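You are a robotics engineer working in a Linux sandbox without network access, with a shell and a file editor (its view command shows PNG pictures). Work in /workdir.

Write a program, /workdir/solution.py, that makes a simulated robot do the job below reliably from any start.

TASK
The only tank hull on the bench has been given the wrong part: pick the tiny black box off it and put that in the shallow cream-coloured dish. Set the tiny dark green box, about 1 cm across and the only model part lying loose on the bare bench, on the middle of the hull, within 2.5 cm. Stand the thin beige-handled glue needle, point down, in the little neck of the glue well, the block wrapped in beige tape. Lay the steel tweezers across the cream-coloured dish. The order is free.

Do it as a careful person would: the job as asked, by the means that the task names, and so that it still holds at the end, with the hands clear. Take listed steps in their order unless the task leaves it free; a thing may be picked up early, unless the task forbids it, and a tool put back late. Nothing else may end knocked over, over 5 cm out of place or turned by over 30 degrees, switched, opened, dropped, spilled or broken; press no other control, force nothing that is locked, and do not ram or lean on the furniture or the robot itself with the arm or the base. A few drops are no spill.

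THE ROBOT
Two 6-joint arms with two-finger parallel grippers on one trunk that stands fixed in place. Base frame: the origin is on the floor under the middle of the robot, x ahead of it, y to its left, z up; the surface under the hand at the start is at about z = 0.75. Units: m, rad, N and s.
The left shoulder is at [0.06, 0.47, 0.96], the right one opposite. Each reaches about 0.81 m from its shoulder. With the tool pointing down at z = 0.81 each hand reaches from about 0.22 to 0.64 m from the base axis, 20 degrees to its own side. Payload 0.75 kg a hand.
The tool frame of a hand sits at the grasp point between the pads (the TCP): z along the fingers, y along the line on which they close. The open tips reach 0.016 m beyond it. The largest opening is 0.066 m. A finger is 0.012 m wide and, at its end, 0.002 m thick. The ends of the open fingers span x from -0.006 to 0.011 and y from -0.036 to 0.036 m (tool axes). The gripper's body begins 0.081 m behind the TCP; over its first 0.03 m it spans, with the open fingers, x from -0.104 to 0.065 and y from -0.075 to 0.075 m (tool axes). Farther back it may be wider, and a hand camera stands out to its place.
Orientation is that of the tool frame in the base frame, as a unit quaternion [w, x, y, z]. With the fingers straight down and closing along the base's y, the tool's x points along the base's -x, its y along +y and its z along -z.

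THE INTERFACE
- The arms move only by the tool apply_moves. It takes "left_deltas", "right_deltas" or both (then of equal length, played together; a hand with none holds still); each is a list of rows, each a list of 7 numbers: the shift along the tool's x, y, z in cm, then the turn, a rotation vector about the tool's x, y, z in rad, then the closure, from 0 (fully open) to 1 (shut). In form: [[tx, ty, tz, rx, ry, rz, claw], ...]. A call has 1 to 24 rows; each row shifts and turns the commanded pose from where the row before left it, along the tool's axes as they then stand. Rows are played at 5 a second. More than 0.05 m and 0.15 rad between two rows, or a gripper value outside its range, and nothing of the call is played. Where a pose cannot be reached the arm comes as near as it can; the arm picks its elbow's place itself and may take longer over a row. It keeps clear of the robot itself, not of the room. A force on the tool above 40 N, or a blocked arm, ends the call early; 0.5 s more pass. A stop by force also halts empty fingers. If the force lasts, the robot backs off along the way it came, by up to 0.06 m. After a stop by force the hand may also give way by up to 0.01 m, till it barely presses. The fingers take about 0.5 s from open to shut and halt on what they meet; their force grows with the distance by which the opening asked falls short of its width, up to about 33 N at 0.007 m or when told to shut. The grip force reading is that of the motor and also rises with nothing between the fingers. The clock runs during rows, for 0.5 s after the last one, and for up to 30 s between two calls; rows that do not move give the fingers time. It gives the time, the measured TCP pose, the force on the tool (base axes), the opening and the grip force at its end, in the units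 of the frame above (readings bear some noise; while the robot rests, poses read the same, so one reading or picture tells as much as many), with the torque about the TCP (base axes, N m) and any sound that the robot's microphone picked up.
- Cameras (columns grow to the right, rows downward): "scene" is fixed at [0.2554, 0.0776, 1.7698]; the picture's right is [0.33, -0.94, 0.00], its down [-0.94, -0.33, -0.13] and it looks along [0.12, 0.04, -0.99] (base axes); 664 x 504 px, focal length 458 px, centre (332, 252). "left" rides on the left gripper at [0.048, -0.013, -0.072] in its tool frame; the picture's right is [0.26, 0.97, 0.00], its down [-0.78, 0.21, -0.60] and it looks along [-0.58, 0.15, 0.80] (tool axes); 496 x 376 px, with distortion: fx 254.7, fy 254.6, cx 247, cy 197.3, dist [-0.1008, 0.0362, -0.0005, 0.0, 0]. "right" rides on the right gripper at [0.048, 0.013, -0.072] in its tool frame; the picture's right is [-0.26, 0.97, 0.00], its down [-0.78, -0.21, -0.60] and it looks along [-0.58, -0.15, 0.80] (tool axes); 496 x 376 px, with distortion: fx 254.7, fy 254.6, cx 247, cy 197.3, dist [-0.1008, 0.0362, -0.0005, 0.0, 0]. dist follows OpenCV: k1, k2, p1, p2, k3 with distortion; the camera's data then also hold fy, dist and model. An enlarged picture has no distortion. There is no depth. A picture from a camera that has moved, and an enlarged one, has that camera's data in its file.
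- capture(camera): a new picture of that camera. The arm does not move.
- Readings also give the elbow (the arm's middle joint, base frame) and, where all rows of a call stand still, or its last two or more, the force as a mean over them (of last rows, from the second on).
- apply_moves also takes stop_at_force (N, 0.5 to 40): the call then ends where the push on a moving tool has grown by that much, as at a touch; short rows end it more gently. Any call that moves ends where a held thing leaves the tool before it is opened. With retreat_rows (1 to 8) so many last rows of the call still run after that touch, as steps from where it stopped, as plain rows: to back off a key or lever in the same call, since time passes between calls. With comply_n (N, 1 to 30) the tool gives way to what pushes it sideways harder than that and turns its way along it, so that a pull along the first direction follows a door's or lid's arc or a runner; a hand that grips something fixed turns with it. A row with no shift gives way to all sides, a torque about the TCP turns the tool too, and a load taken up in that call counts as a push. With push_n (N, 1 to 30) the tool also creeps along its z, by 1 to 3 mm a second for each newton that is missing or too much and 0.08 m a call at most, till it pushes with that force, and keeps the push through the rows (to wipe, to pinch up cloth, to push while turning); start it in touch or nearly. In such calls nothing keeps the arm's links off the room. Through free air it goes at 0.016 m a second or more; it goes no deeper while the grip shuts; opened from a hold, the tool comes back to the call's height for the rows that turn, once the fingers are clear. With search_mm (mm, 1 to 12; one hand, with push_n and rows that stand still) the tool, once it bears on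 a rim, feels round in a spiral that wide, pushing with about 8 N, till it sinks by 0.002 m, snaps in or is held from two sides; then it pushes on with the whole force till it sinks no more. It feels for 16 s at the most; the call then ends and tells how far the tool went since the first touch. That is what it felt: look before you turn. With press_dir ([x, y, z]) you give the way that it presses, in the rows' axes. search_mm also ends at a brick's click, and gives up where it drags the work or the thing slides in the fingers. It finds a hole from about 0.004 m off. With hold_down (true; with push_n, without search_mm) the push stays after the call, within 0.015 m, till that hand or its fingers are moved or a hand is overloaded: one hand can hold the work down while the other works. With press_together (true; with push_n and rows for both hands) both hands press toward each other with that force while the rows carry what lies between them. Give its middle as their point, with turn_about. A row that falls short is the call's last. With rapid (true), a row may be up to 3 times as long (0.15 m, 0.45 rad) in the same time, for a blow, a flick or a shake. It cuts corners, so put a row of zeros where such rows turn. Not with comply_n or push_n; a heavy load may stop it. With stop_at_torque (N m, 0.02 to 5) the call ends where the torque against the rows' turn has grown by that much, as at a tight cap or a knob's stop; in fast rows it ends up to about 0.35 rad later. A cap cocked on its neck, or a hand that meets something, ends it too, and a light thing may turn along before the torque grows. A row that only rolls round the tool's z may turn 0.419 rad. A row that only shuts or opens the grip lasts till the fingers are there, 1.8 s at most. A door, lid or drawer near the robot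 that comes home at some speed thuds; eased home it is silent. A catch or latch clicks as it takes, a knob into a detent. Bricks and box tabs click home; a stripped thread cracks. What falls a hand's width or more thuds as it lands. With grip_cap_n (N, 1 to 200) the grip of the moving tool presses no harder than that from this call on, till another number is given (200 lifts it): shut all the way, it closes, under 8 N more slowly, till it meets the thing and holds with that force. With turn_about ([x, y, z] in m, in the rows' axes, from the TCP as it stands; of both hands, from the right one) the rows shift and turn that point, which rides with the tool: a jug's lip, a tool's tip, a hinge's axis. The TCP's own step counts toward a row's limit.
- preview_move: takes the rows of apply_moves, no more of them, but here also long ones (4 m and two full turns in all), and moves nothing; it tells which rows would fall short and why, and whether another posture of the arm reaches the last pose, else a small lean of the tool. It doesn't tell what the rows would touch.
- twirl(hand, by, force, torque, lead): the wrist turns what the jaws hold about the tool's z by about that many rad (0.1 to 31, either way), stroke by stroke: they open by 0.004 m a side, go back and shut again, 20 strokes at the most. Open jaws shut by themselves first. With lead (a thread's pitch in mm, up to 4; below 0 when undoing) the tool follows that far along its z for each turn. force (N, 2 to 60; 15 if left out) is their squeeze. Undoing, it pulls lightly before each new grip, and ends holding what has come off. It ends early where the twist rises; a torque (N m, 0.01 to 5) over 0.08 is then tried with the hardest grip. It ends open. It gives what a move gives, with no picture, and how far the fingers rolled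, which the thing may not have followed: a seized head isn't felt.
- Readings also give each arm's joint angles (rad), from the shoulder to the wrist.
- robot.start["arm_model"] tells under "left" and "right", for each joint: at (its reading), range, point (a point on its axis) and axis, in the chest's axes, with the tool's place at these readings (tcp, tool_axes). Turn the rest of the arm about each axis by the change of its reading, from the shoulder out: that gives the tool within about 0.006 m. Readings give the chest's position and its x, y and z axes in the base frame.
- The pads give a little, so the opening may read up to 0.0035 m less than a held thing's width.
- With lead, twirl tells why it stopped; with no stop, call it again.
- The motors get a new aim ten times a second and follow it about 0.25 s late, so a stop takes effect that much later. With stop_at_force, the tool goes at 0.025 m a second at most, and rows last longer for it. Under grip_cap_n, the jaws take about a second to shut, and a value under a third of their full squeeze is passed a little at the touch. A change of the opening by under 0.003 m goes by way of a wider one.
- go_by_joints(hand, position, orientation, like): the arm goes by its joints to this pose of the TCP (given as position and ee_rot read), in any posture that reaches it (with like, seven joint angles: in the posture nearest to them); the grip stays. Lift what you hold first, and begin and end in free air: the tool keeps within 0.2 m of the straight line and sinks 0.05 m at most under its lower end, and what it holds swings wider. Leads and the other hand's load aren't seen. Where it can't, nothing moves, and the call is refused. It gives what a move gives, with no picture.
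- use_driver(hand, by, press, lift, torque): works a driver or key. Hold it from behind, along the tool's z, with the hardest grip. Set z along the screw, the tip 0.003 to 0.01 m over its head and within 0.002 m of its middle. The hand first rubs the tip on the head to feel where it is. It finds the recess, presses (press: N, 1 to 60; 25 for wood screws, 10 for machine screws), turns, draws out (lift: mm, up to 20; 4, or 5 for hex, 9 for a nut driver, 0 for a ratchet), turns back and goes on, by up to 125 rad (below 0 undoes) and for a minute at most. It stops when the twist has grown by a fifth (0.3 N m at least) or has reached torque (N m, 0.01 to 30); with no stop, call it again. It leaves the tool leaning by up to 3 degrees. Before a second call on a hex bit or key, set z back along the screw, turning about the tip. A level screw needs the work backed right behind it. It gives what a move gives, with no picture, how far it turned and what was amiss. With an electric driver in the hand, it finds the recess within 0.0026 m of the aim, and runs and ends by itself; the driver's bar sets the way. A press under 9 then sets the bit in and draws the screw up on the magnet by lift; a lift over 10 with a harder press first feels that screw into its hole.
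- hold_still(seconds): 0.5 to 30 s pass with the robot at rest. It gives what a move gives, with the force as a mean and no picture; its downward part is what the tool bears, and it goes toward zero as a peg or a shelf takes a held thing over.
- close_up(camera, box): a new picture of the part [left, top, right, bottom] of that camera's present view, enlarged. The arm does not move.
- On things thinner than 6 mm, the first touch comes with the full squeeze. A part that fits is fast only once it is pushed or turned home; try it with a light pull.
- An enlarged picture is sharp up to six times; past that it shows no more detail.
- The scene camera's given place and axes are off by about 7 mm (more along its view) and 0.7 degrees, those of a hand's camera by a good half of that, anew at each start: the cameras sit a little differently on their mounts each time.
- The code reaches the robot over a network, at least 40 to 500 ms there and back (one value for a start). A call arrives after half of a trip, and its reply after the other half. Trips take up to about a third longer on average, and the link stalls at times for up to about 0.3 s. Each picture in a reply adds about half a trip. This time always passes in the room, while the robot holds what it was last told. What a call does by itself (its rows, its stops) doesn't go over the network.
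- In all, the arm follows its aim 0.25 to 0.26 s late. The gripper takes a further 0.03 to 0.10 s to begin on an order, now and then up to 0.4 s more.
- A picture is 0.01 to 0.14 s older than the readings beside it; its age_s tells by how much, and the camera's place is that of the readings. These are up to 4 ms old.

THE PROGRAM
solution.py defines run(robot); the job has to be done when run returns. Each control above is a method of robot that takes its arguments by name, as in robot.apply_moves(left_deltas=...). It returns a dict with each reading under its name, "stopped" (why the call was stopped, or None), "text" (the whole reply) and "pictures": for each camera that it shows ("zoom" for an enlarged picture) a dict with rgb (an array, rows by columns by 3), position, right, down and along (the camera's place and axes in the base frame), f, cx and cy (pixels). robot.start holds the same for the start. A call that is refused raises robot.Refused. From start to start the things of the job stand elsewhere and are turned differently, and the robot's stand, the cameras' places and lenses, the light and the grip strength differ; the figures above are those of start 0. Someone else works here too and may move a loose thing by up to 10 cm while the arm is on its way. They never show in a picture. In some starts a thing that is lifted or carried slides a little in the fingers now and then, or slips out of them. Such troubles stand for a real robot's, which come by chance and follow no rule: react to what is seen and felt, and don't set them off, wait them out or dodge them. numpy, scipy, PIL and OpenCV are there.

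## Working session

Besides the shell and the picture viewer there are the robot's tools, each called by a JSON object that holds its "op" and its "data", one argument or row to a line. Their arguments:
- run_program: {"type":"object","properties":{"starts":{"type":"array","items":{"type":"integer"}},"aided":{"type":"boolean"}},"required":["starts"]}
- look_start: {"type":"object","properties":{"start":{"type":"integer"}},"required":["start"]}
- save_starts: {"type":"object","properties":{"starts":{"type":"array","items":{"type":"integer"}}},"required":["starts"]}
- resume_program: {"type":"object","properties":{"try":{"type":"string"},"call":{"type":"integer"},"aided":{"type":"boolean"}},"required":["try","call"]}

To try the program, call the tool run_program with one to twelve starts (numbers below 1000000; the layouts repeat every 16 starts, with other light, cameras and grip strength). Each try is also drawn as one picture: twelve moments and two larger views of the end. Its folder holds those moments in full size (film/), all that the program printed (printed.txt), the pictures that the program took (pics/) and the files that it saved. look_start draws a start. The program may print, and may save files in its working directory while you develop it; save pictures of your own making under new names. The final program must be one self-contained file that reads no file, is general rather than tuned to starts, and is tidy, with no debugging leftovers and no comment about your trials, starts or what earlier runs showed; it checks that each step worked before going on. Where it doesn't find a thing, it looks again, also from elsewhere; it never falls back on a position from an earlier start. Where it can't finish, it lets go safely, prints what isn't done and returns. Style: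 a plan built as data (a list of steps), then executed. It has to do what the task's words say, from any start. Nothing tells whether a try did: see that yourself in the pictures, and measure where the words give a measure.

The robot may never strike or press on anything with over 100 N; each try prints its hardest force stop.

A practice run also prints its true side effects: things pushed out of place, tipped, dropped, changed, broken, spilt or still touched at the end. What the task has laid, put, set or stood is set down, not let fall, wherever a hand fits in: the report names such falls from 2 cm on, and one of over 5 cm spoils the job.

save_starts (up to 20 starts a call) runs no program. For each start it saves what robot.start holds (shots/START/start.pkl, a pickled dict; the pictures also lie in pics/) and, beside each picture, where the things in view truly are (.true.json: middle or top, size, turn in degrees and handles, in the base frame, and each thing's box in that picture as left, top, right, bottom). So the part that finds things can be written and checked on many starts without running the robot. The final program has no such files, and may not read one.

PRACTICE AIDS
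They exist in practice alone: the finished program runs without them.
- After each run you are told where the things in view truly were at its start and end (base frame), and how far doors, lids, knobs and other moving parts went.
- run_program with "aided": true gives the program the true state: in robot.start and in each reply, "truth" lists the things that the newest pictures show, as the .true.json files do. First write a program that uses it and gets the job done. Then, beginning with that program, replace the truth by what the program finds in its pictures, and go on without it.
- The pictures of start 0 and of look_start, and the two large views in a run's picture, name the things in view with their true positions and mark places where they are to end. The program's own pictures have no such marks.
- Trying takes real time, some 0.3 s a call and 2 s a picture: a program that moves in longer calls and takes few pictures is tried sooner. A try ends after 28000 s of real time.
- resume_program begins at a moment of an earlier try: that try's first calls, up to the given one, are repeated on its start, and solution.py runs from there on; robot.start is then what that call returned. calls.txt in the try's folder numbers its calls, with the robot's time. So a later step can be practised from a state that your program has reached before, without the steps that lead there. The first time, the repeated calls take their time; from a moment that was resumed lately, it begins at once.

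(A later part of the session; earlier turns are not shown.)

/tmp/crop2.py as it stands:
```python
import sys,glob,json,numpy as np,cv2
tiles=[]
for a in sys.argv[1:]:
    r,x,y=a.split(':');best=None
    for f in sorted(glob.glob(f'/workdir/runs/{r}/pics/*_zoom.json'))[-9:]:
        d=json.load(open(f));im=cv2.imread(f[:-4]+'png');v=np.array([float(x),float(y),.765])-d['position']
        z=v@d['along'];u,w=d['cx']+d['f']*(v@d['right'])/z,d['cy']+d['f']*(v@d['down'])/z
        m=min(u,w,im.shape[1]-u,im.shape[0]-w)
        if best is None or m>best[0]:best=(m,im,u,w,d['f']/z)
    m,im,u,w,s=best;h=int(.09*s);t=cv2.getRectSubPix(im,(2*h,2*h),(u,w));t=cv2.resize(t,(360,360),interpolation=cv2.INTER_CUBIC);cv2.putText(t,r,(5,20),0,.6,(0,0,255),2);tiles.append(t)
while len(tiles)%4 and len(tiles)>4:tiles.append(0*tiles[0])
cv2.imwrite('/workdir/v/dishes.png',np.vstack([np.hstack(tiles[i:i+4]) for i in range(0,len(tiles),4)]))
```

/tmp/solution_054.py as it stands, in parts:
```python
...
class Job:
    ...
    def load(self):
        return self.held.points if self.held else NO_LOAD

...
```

```bash
cd /workdir && python3 /tmp/crop2.py 055_start242:0.4:0.263 055_start243:0.411:0.346 055_start244:0.553:0.359 055_start245:0.557:0.274 055_start247:0.622:0.279 055_start249:0.476:0.369 055_start250:0.444:0.327 055_start251:0.58:0.332 055_start252:0.502:0.368 055_start253:0.473:0.377 055_start264:0.634:0.258 055_start258:0.401:0.264; python3 - <<'E'
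import itertools
for r in ('055_start249','055_start251'):
    L=[l.split() for l in open(f'runs/{r}/calls.txt')]
    out=[]
    for k,g in itertools.groupby(L,key=lambda l:' '.join(l[3:])):
        g=list(g);out.append(f"{g[0][0]}-{g[-1][0]} {g[0][1]}s {k[:60]}")
    print(r);print(' | '.join(out[36:]))
E
cat dev/res.sh dev/build.sh; cat dev/dbg.py | head -80
```

```text
055_start249
49-49 86.4s capture | 50-50 96.4s apply_moves | 51-51 96.5s capture | 52-60 96.6s close_up | 61-63 115.7s apply_moves | 64-64 122.5s capture | 65-65 122.6s close_up | 66-91 124.3s apply_moves | 92-92 163.2s capture | 93-93 163.3s close_up | 94-107 164.7s apply_moves | 108-108 183.3s capture | 109-109 183.5s close_up | 110-110 188.1s apply_moves | 111-111 188.1s capture | 112-120 188.2s close_up | 121-122 204.3s apply_moves | 123-123 208.9s capture | 124-124 209.0s close_up | 125-142 213.3s apply_moves | 143-143 240.5s capture | 144-144 240.6s close_up | 145-152 241.9s apply_moves | 153-153 252.7s capture | 154-154 252.8s close_up | 155-156 258.2s apply_moves | 157-157 259.5s capture | 158-166 259.6s close_up | 167-201 274.7s apply_moves | 202-202 363.9s capture | 203-211 364.1s close_up | 212-214 378.9s apply_moves | 215-215 386.6s capture | 216-216 386.7s close_up | 217-240 391.3s apply_moves | 241-241 426.1s capture | 242-242 426.2s close_up | 243-252 427.6s apply_moves | 253-253 444.5s capture | 254-262 444.6s close_up | 263-265 458.2s apply_moves | 266-266 465.4s capture | 267-267 465.6s close_up | 268-288 470.2s apply_moves | 289-289 497.1s go_by_joints | 290-290 498.0s apply_moves | 291-291 499.0s go_by_joints | 292-294 500.6s apply_moves | 295-295 508.1s capture | 296-304 508.2s close_up | 305-307 521.3s apply_moves | 308-308 528.7s capture | 309-309 528.8s close_up | 310-336 533.4s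 apply_moves | 337-337 572.0s go_by_joints | 338-340 574.6s apply_moves | 341-341 581.3s capture | 342-342 581.4s close_up | 343-343 585.8s apply_moves | 344-344 585.9s capture | 345-345 586.0s close_up | 346-351 588.0s apply_moves | 352-352 595.6s capture | 353-353 595.7s close_up | 354-354 600.1s apply_moves | 355-355 600.2s capture | 356-356 600.3s close_up | 357-360 602.3s apply_moves | 361-361 606.9s capture | 362-362 607.0s close_up | 363-363 611.4s apply_moves | 364-364 611.5s capture | 365-365 611.6s close_up | 366-367 617.1s apply_moves | 368-368 621.5s go_by_joints | 369-369 624.9s apply_moves | 370-370 625.0s capture | 371-379 625.1s close_up
055_start251
49-49 94.2s capture | 50-50 104.6s apply_moves | 51-51 104.8s capture | 52-60 105.1s close_up | 61-63 125.9s apply_moves | 64-64 133.2s capture | 65-65 133.5s close_up | 66-86 135.5s apply_moves | 87-87 170.4s capture | 88-88 170.7s close_up | 89-96 172.5s apply_moves | 97-97 185.4s capture | 98-98 185.8s close_up | 99-100 191.6s apply_moves | 101-101 192.9s capture | 102-110 193.3s close_up | 111-112 211.9s apply_moves | 113-113 217.4s capture | 114-114 217.7s close_up | 115-133 222.0s apply_moves | 134-134 251.7s capture | 135-135 252.0s close_up | 136-142 253.4s apply_moves | 143-143 264.2s capture | 144-144 264.5s close_up | 145-146 270.3s apply_moves | 147-147 271.6s capture | 148-156 271.9s close_up | 157-159 289.1s apply_moves | 160-160 297.9s capture | 161-161 298.2s close_up | 162-186 303.3s apply_moves | 187-187 345.0s capture | 188-188 345.4s close_up | 189-197 347.0s apply_moves | 198-198 365.0s capture | 199-207 365.3s close_up | 208-210 381.3s apply_moves | 211-211 389.1s capture | 212-212 389.4s close_up | 213-234 394.1s apply_moves | 235-235 428.5s go_by_joints | 236-240 429.9s apply_moves | 241-241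 441.3s capture | 242-250 441.6s close_up | 251-253 456.7s apply_moves | 254-254 464.4s capture | 255-255 464.8s close_up | 256-284 468.9s apply_moves | 285-285 513.9s go_by_joints | 286-288 516.5s apply_moves | 289-289 523.6s capture | 290-290 524.0s close_up | 291-291 529.0s apply_moves | 292-292 529.2s capture | 293-293 529.5s close_up | 294-296 532.0s apply_moves | 297-297 536.3s capture | 298-298 536.6s close_up | 299-299 541.5s apply_moves | 300-300 541.7s capture | 301-301 542.1s close_up | 302-305 543.9s apply_moves | 306-306 549.5s capture | 307-307 549.9s close_up | 308-308 554.8s apply_moves | 309-309 555.0s capture | 310-310 555.3s close_up | 311-312 560.9s apply_moves | 313-313 565.3s go_by_joints | 314-314 569.1s apply_moves | 315-315 569.3s capture | 316-324 569.6s close_up
#!/bin/bash
# dev/res.sh RUN CALL : build a solution that goes on from a saved state
cd /workdir; echo "STATE = '$(base64 -w0 runs/$1/state_$2.pkl)'" > /tmp/state.py; dev/build.sh dev/dbg.py /tmp/state.py
#!/bin/bash
cd /workdir; cat src/[0-9]*.py "$@" > solution.py; python3 -m py_compile solution.py
DEBUG = 1
STATE = None
_run = run
def run(robot):
    import builtins, sys, time, traceback, pickle, base64
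    out = open('full.txt', 'w'); real = builtins.print; t0 = time.time()
    def pr(*a, **k):
        real(*a, file=out, flush=True)
        if str(a[0]).startswith(('Trouble', 'Not done')): real(*a)
    globals()['print'] = pr
    class Proxy:
        n = 0; wall = collections.Counter()
        def __getattr__(self, k):
            f = getattr(robot, k)
            if k in ('start', 'Refused'): return f
            def call(**kw):
                t = time.time(); Proxy.n += 1
                try: return f(**kw)
                finally: Proxy.wall[k] += round(time.time() - t, 1)
            return call
    proxy = Proxy(); survey = Job.survey
    def saving(job):
        arms = [{k: (v if k != 'reply' else {'t': 0}) for k, v in a.__dict__.items() if k not in ('robot', 'chain')} for a in (job.arm, job.helper)]
        rest = {k: v for k, v in job.__dict__.items() if k not in ('robot', 'arm', 'helper', 'map', 'first_sheet', 'grips')}
        pickle.dump((arms, rest), open(f'state_{Proxy.n}.pkl', 'wb')); pr('-- call', Proxy.n)
        survey(job)
    Job.survey = saving
    try:
        if STATE:
            arms, rest = pickle.loads(base64.b64decode(STATE))
            job = Job.__new__(Job); job.handled = {'green box'}; job.grips = []; job.misses = collections.Counter(); job.__dict__.update(rest); job.robot = proxy; job.map = []; job.first_sheet = None
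            job.arm, job.helper = Arm.__new__(Arm), Arm.__new__(Arm)
            for a, d in zip((job.arm, job.helper), arms):
                a.wariness = 0.0; a.__dict__.update(d); a.robot = proxy; a.chain = Chain(robot.start, a.side); a.read(robot.start); a.by_joints(a.q + a.bias)
            work(job); attempt(job, job.step_aside); pr('Trouble? no; placed', [job.placed(s.thing) for s in PLAN])
        else: _run(proxy)
    except Exception: pr('Trouble CRASH', traceback.format_exc()[-700:])
    pr('real s', round(time.time() - t0), 'cpu', round(time.process_time()), {k: round(v) for k, v in Proxy.wall.items()}, Proxy.n)
```

View /workdir/v/dishes.png

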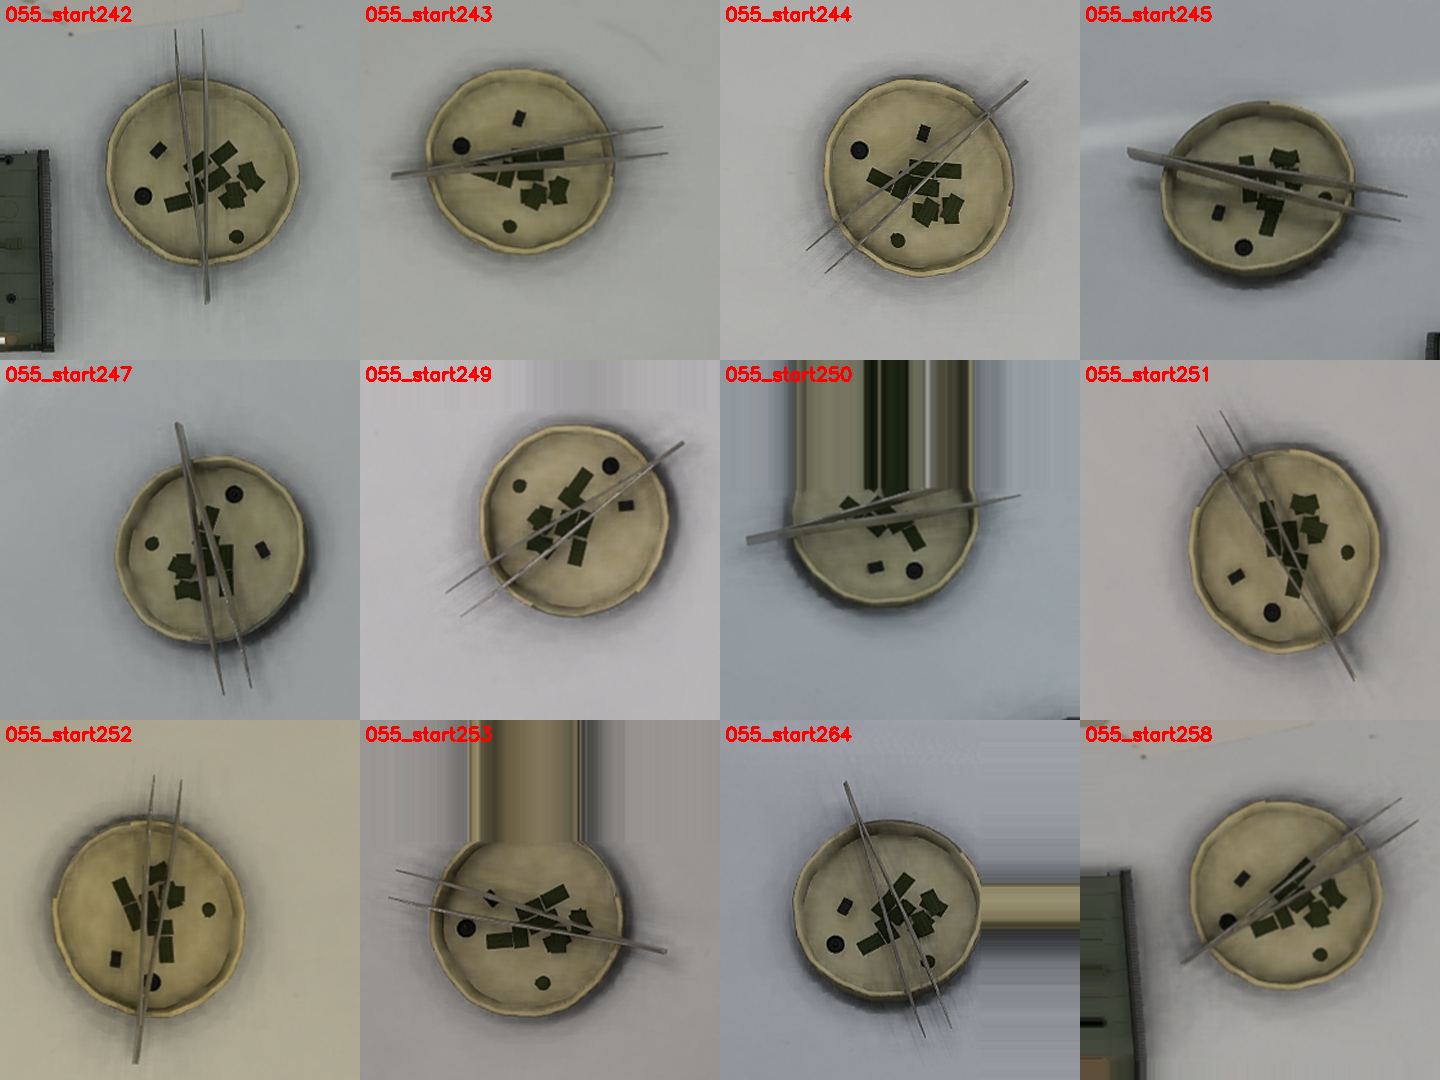

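```bash
cd /workdir && sed -n 266,294p runs/055_start249/calls.txt | tr '\n' ';'; cat > solution.py <<'E'
def run(robot):
    s = robot.start
    print({k: s[k] for k in ('t','left_position','left_ee_rot','left_force','left_finger_gap','left_grasp_force','left_joint angles','stopped')})
    robot.capture(camera="left"); robot.close_up(camera="left", box=[150,130,350,280])
E
```

```text
266 465.4 s capture;267 465.6 s close_up;268 470.2 s apply_moves;269 471.6 s apply_moves;270 473.2 s apply_moves;271 474.6 s apply_moves;272 476.2 s apply_moves;273 477.2 s apply_moves;274 478.2 s apply_moves;275 479.2 s apply_moves;276 480.1 s apply_moves;277 482.1 s apply_moves;278 483.7 s apply_moves;279 485.1 s apply_moves;280 486.3 s apply_moves;281 488.1 s apply_moves;282 489.1 s apply_moves;283 490.2 s apply_moves;284 492.1 s apply_moves;285 493.3 s apply_moves;286 494.5 s apply_moves;287 495.5 s apply_moves;288 496.3 s apply_moves;289 497.1 s go_by_joints;290 498.0 s apply_moves;291 499.0 s go_by_joints;292 500.6 s apply_moves;293 506.0 s apply_moves;294 508.0 s apply_moves;
```

{"op": "resume_program", "data": {
  "try": "055_start249",
  "call": 287
}}

```text
start 249: the program ran to its end; ended at 496 s after 2 calls; force stops 0; side effects: none; picture: runs/056_start249/film.png
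truly, at the start (base frame, m): glue needle middle [0.32, 0.136, 0.752], turned 0.0 degrees; taped glue well middle [0.356, 0.043, 0.769], turned 4.0 degrees; stowage box middle [0.43, 0.17, 0.765], turned -90.0 degrees; dish flaps top [0.475, 0.369, 0.751], turned -158.0 degrees; glue-stained reject hull middle [0.43, 0.17, 0.759], turned 0.0 degrees; steel tweezers middle [0.641, 0.094, 0.754], turned 14.0 degrees; taped flap dish middle [0.475, 0.369, 0.756], turned -158.0 degrees; lid middle [0.474, -0.002, 0.868], turned 70.0 degrees; lid middle [0.5, 0.05, 0.878], turned -134.0 degrees; glue bottle middle [0.474, -0.002, 0.811], turned 70.0 degrees; hatch cover middle [0.383, -0.066, 0.752], turned -90.0 degrees; hatch cover middle [0.395, -0.06, 0.752], turned -50.0 degrees; hatch cover middle [0.387, -0.082, 0.755], turned 110.0 degrees; hatch cover middle [0.404, -0.069, 0.755], turned -20.0 degrees; glue remover bottle middle [0.5, 0.05, 0.816], turned -134.0 degrees; wheel dish middle [0.407, -0.079, 0.757], turned -90.0 degrees
truly, at the end (base frame, m): glue needle middle [0.32, 0.136, 0.752], turned 0.0 degrees; taped glue well middle [0.356, 0.043, 0.769], turned 4.0 degrees; dish flaps top [0.476, 0.369, 0.751], turned -158.0 degrees; glue-stained reject hull middle [0.437, 0.167, 0.759], turned 0.0 degrees; steel tweezers middle [0.479, 0.366, 0.767], turned 16.0 degrees; taped flap dish middle [0.476, 0.369, 0.756], turned -158.0 degrees; hook dish middle [0.261, -0.063, 0.757], turned -90.0 degrees; glue bottle middle [0.474, -0.002, 0.811], turned 70.0 degrees; glue remover bottle middle [0.5, 0.05, 0.816], turned -134.0 degrees; wheel dish middle [0.407, -0.079, 0.757], turned -90.0 degrees; lid middle [0.474, -0.002, 0.868], turned 70.0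 degrees; lid middle [0.5, 0.05, 0.878], turned -134.0 degrees; plate dish middle [0.33, -0.134, 0.757], turned -90.0 degrees; domed cream lid middle [0.484, -0.091, 0.779], turned -90.0 degrees; hair tie middle [0.483, -0.094, 0.752]; bag of spare wheels middle [0.558, -0.082, 0.754]
truly, parts that move: dial turns from 0 (shut) to 355 (open) degrees: 0 at the start, 0 to 0 on the way, 0 at the end; tweezer arm turns from 0 (shut) to 6 (open) degrees: -0 at the start, -0 to 6.1 on the way, -0 at the end; drying fan vanes turns from 0 (shut) to 180 (open) degrees: 0 at the start, 0 to 0 on the way, 0 at the end; drying fan speed dial turns from 0 (shut) to 120 (open) degrees: 0 at the start, 0 to 0 on the way, 0 at the end
{'t': 495.5, 'left_position': [0.3172, 0.1011, 0.7662], 'left_ee_rot': [-0.127, 0.705, 0.685, 0.131], 'left_force': [-5.1, 7.3, 8.1], 'left_finger_gap': 0.0066, 'left_grasp_force': 0.8, 'left_joint angles': [1.045, 0.822, 0.0, 1.34, -0.197, 1.3, -0.469], 'stopped': None}
```

```bash
cd /workdir && ls runs/056_start249/pics | tail -5; cat > solution.py <<'E'
def run(robot):
    s = robot.start
    print(s['text'][:900])
E
f=$(ls runs/056_start249/pics/*zoom.png | tail -1); cp $f v/p.png
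```

```text
325_left.json
325_left.png
326_zoom.json
326_zoom.png
```

View /workdir/v/p.png

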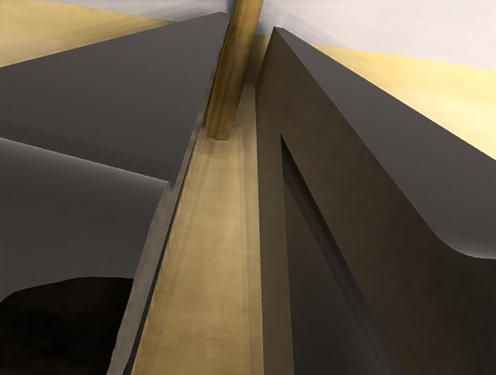

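{"op": "resume_program", "data": {
  "try": "055_start249",
  "call": 288
}}

```text
start 249: the program ran to its end; ended at 496 s after 0 calls; force stops 1, the hardest at 40 N; side effects: glue needle is still touched; picture: runs/057_start249/film.png
truly, at the start (base frame, m): glue needle middle [0.32, 0.136, 0.752], turned 0.0 degrees; taped glue well middle [0.356, 0.043, 0.769], turned 4.0 degrees; stowage box middle [0.43, 0.17, 0.765], turned -90.0 degrees; dish flaps top [0.475, 0.369, 0.751], turned -158.0 degrees; glue-stained reject hull middle [0.43, 0.17, 0.759], turned 0.0 degrees; steel tweezers middle [0.641, 0.094, 0.754], turned 14.0 degrees; taped flap dish middle [0.475, 0.369, 0.756], turned -158.0 degrees; lid middle [0.474, -0.002, 0.868], turned 70.0 degrees; lid middle [0.5, 0.05, 0.878], turned -134.0 degrees; glue bottle middle [0.474, -0.002, 0.811], turned 70.0 degrees; hatch cover middle [0.383, -0.066, 0.752], turned -90.0 degrees; hatch cover middle [0.395, -0.06, 0.752], turned -50.0 degrees; hatch cover middle [0.387, -0.082, 0.755], turned 110.0 degrees; hatch cover middle [0.404, -0.069, 0.755], turned -20.0 degrees; glue remover bottle middle [0.5, 0.05, 0.816], turned -134.0 degrees; wheel dish middle [0.407, -0.079, 0.757], turned -90.0 degrees
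truly, at the end (base frame, m): glue needle middle [0.322, 0.136, 0.752], turned 0.0 degrees; taped glue well middle [0.356, 0.043, 0.769], turned 4.0 degrees; dish flaps top [0.476, 0.369, 0.751], turned -158.0 degrees; glue-stained reject hull middle [0.437, 0.167, 0.759], turned 0.0 degrees; steel tweezers middle [0.479, 0.366, 0.767], turned 16.0 degrees; taped flap dish middle [0.476, 0.369, 0.756], turned -158.0 degrees; hook dish middle [0.261, -0.063, 0.757], turned -90.0 degrees; glue bottle middle [0.474, -0.002, 0.811], turned 70.0 degrees; glue remover bottle middle [0.5, 0.05, 0.816], turned -134.0 degrees; wheel dish middle [0.407, -0.079, 0.757], turned -90.0 degrees; lid middle [0.474, -0.002, 0.868], turned 70.0 degrees; lid middle [0.5, 0.05, 0.878], turned -134.0 degrees; plate dish middle [0.33, -0.134, 0.757], turned -90.0 degrees; domed cream lid middle [0.484, -0.091, 0.779], turned -90.0 degrees; hair tie middle [0.483, -0.094, 0.752]; bag of spare wheels middle [0.558, -0.082, 0.754]
t: 496.3
left_position: [0.3189, 0.1007, 0.7699]
left_ee_rot: [-0.125, 0.705, 0.685, 0.131]
left_force: [-0.6, 2.6, 3.6]
left_mean force: [-7.01, 7.66, 12.96]
left_wrist_torque: [-0.09, -0.18, -0.08]
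left_finger_gap: 0.0023
left_grasp_force: 0.0
left_joint angles: [1.044, 0.817, 0.0, 1.339, -0.199, 1.304, -0.471]
left_elbow: [0.1883, 0.2463, 1.1229]
right_position: [0.2968, -0.5094, 1.0179]
right_ee_rot: [0.011, -0.02, 0.999, -0.024]
right_force: [0.0, 0.1, -0.1]
right_mean force: [-0.32, -0.48, 0.15]
right_wrist_torque: [-0.02, -0.02, -0.01]
right_finger_gap: 0.0659
right_grasp_force: 0.0
right_joint angles: [-0.127, -0.403, 0.0, 2.114, -0.047, 1.403, -0.161]
right_elbow: [0.0005, -0.4619, 1.2592]
left joints allow a turn about the tool's z of: [2.443, -3.491]
chest position: [0.0001, 0.0001, 0.9598]
chest axes: [[1.0, 0.0, 0.0], [0.0, 1.0, 0.0], [0.0, 0.0, 1.0]]
stops so far: 1, the ha
```

```bash
cd /workdir && cp /tmp/solution_054.py solution.py && md5sum solution.py runs/054_start234/solution.py runs/055_start258/solution.py && python3 - <<'E'
import glob,json,numpy as np,cv2
wells={'236':(.327,.05),'252':(.327,.05),'242':(.366,.051),'258':(.366,.051),'249':(.356,.043)}
tiles=[]
for r in sorted(glob.glob('runs/054_*')+glob.glob('runs/055_*')):
    fs=[f for f in sorted(glob.glob(r+'/pics/*_zoom.json')) if json.load(open(f))['position'][2]<1.3]
    im=cv2.imread(fs[-1][:-4]+'png');t=cv2.resize(im,(264,200),interpolation=cv2.INTER_AREA)
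    cv2.putText(t,r[-3:],(4,18),0,.6,(0,0,255),2);tiles.append(t)
while len(tiles)%6:tiles.append(0*tiles[0])
cv2.imwrite('v/needles.png',np.vstack([np.hstack(tiles[i:i+6]) for i in range(0,len(tiles),6)]))
E
```

```text
ac3ead2d96f7d500e2b9246edeb0f059  solution.py
ac3ead2d96f7d500e2b9246edeb0f059  runs/054_start234/solution.py
ac3ead2d96f7d500e2b9246edeb0f059  runs/055_start258/solution.py
```

View /workdir/v/needles.png

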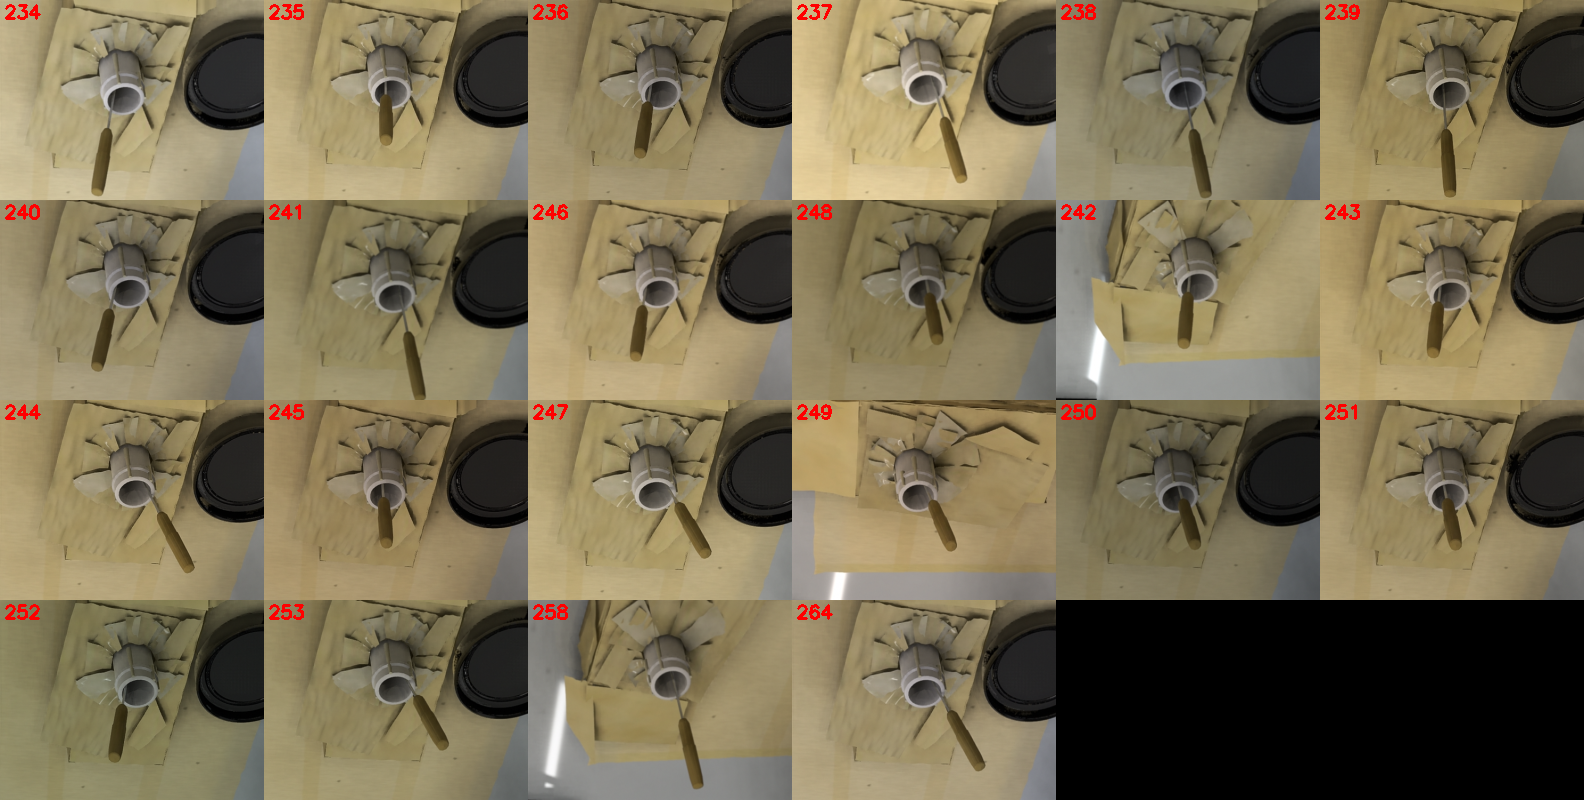

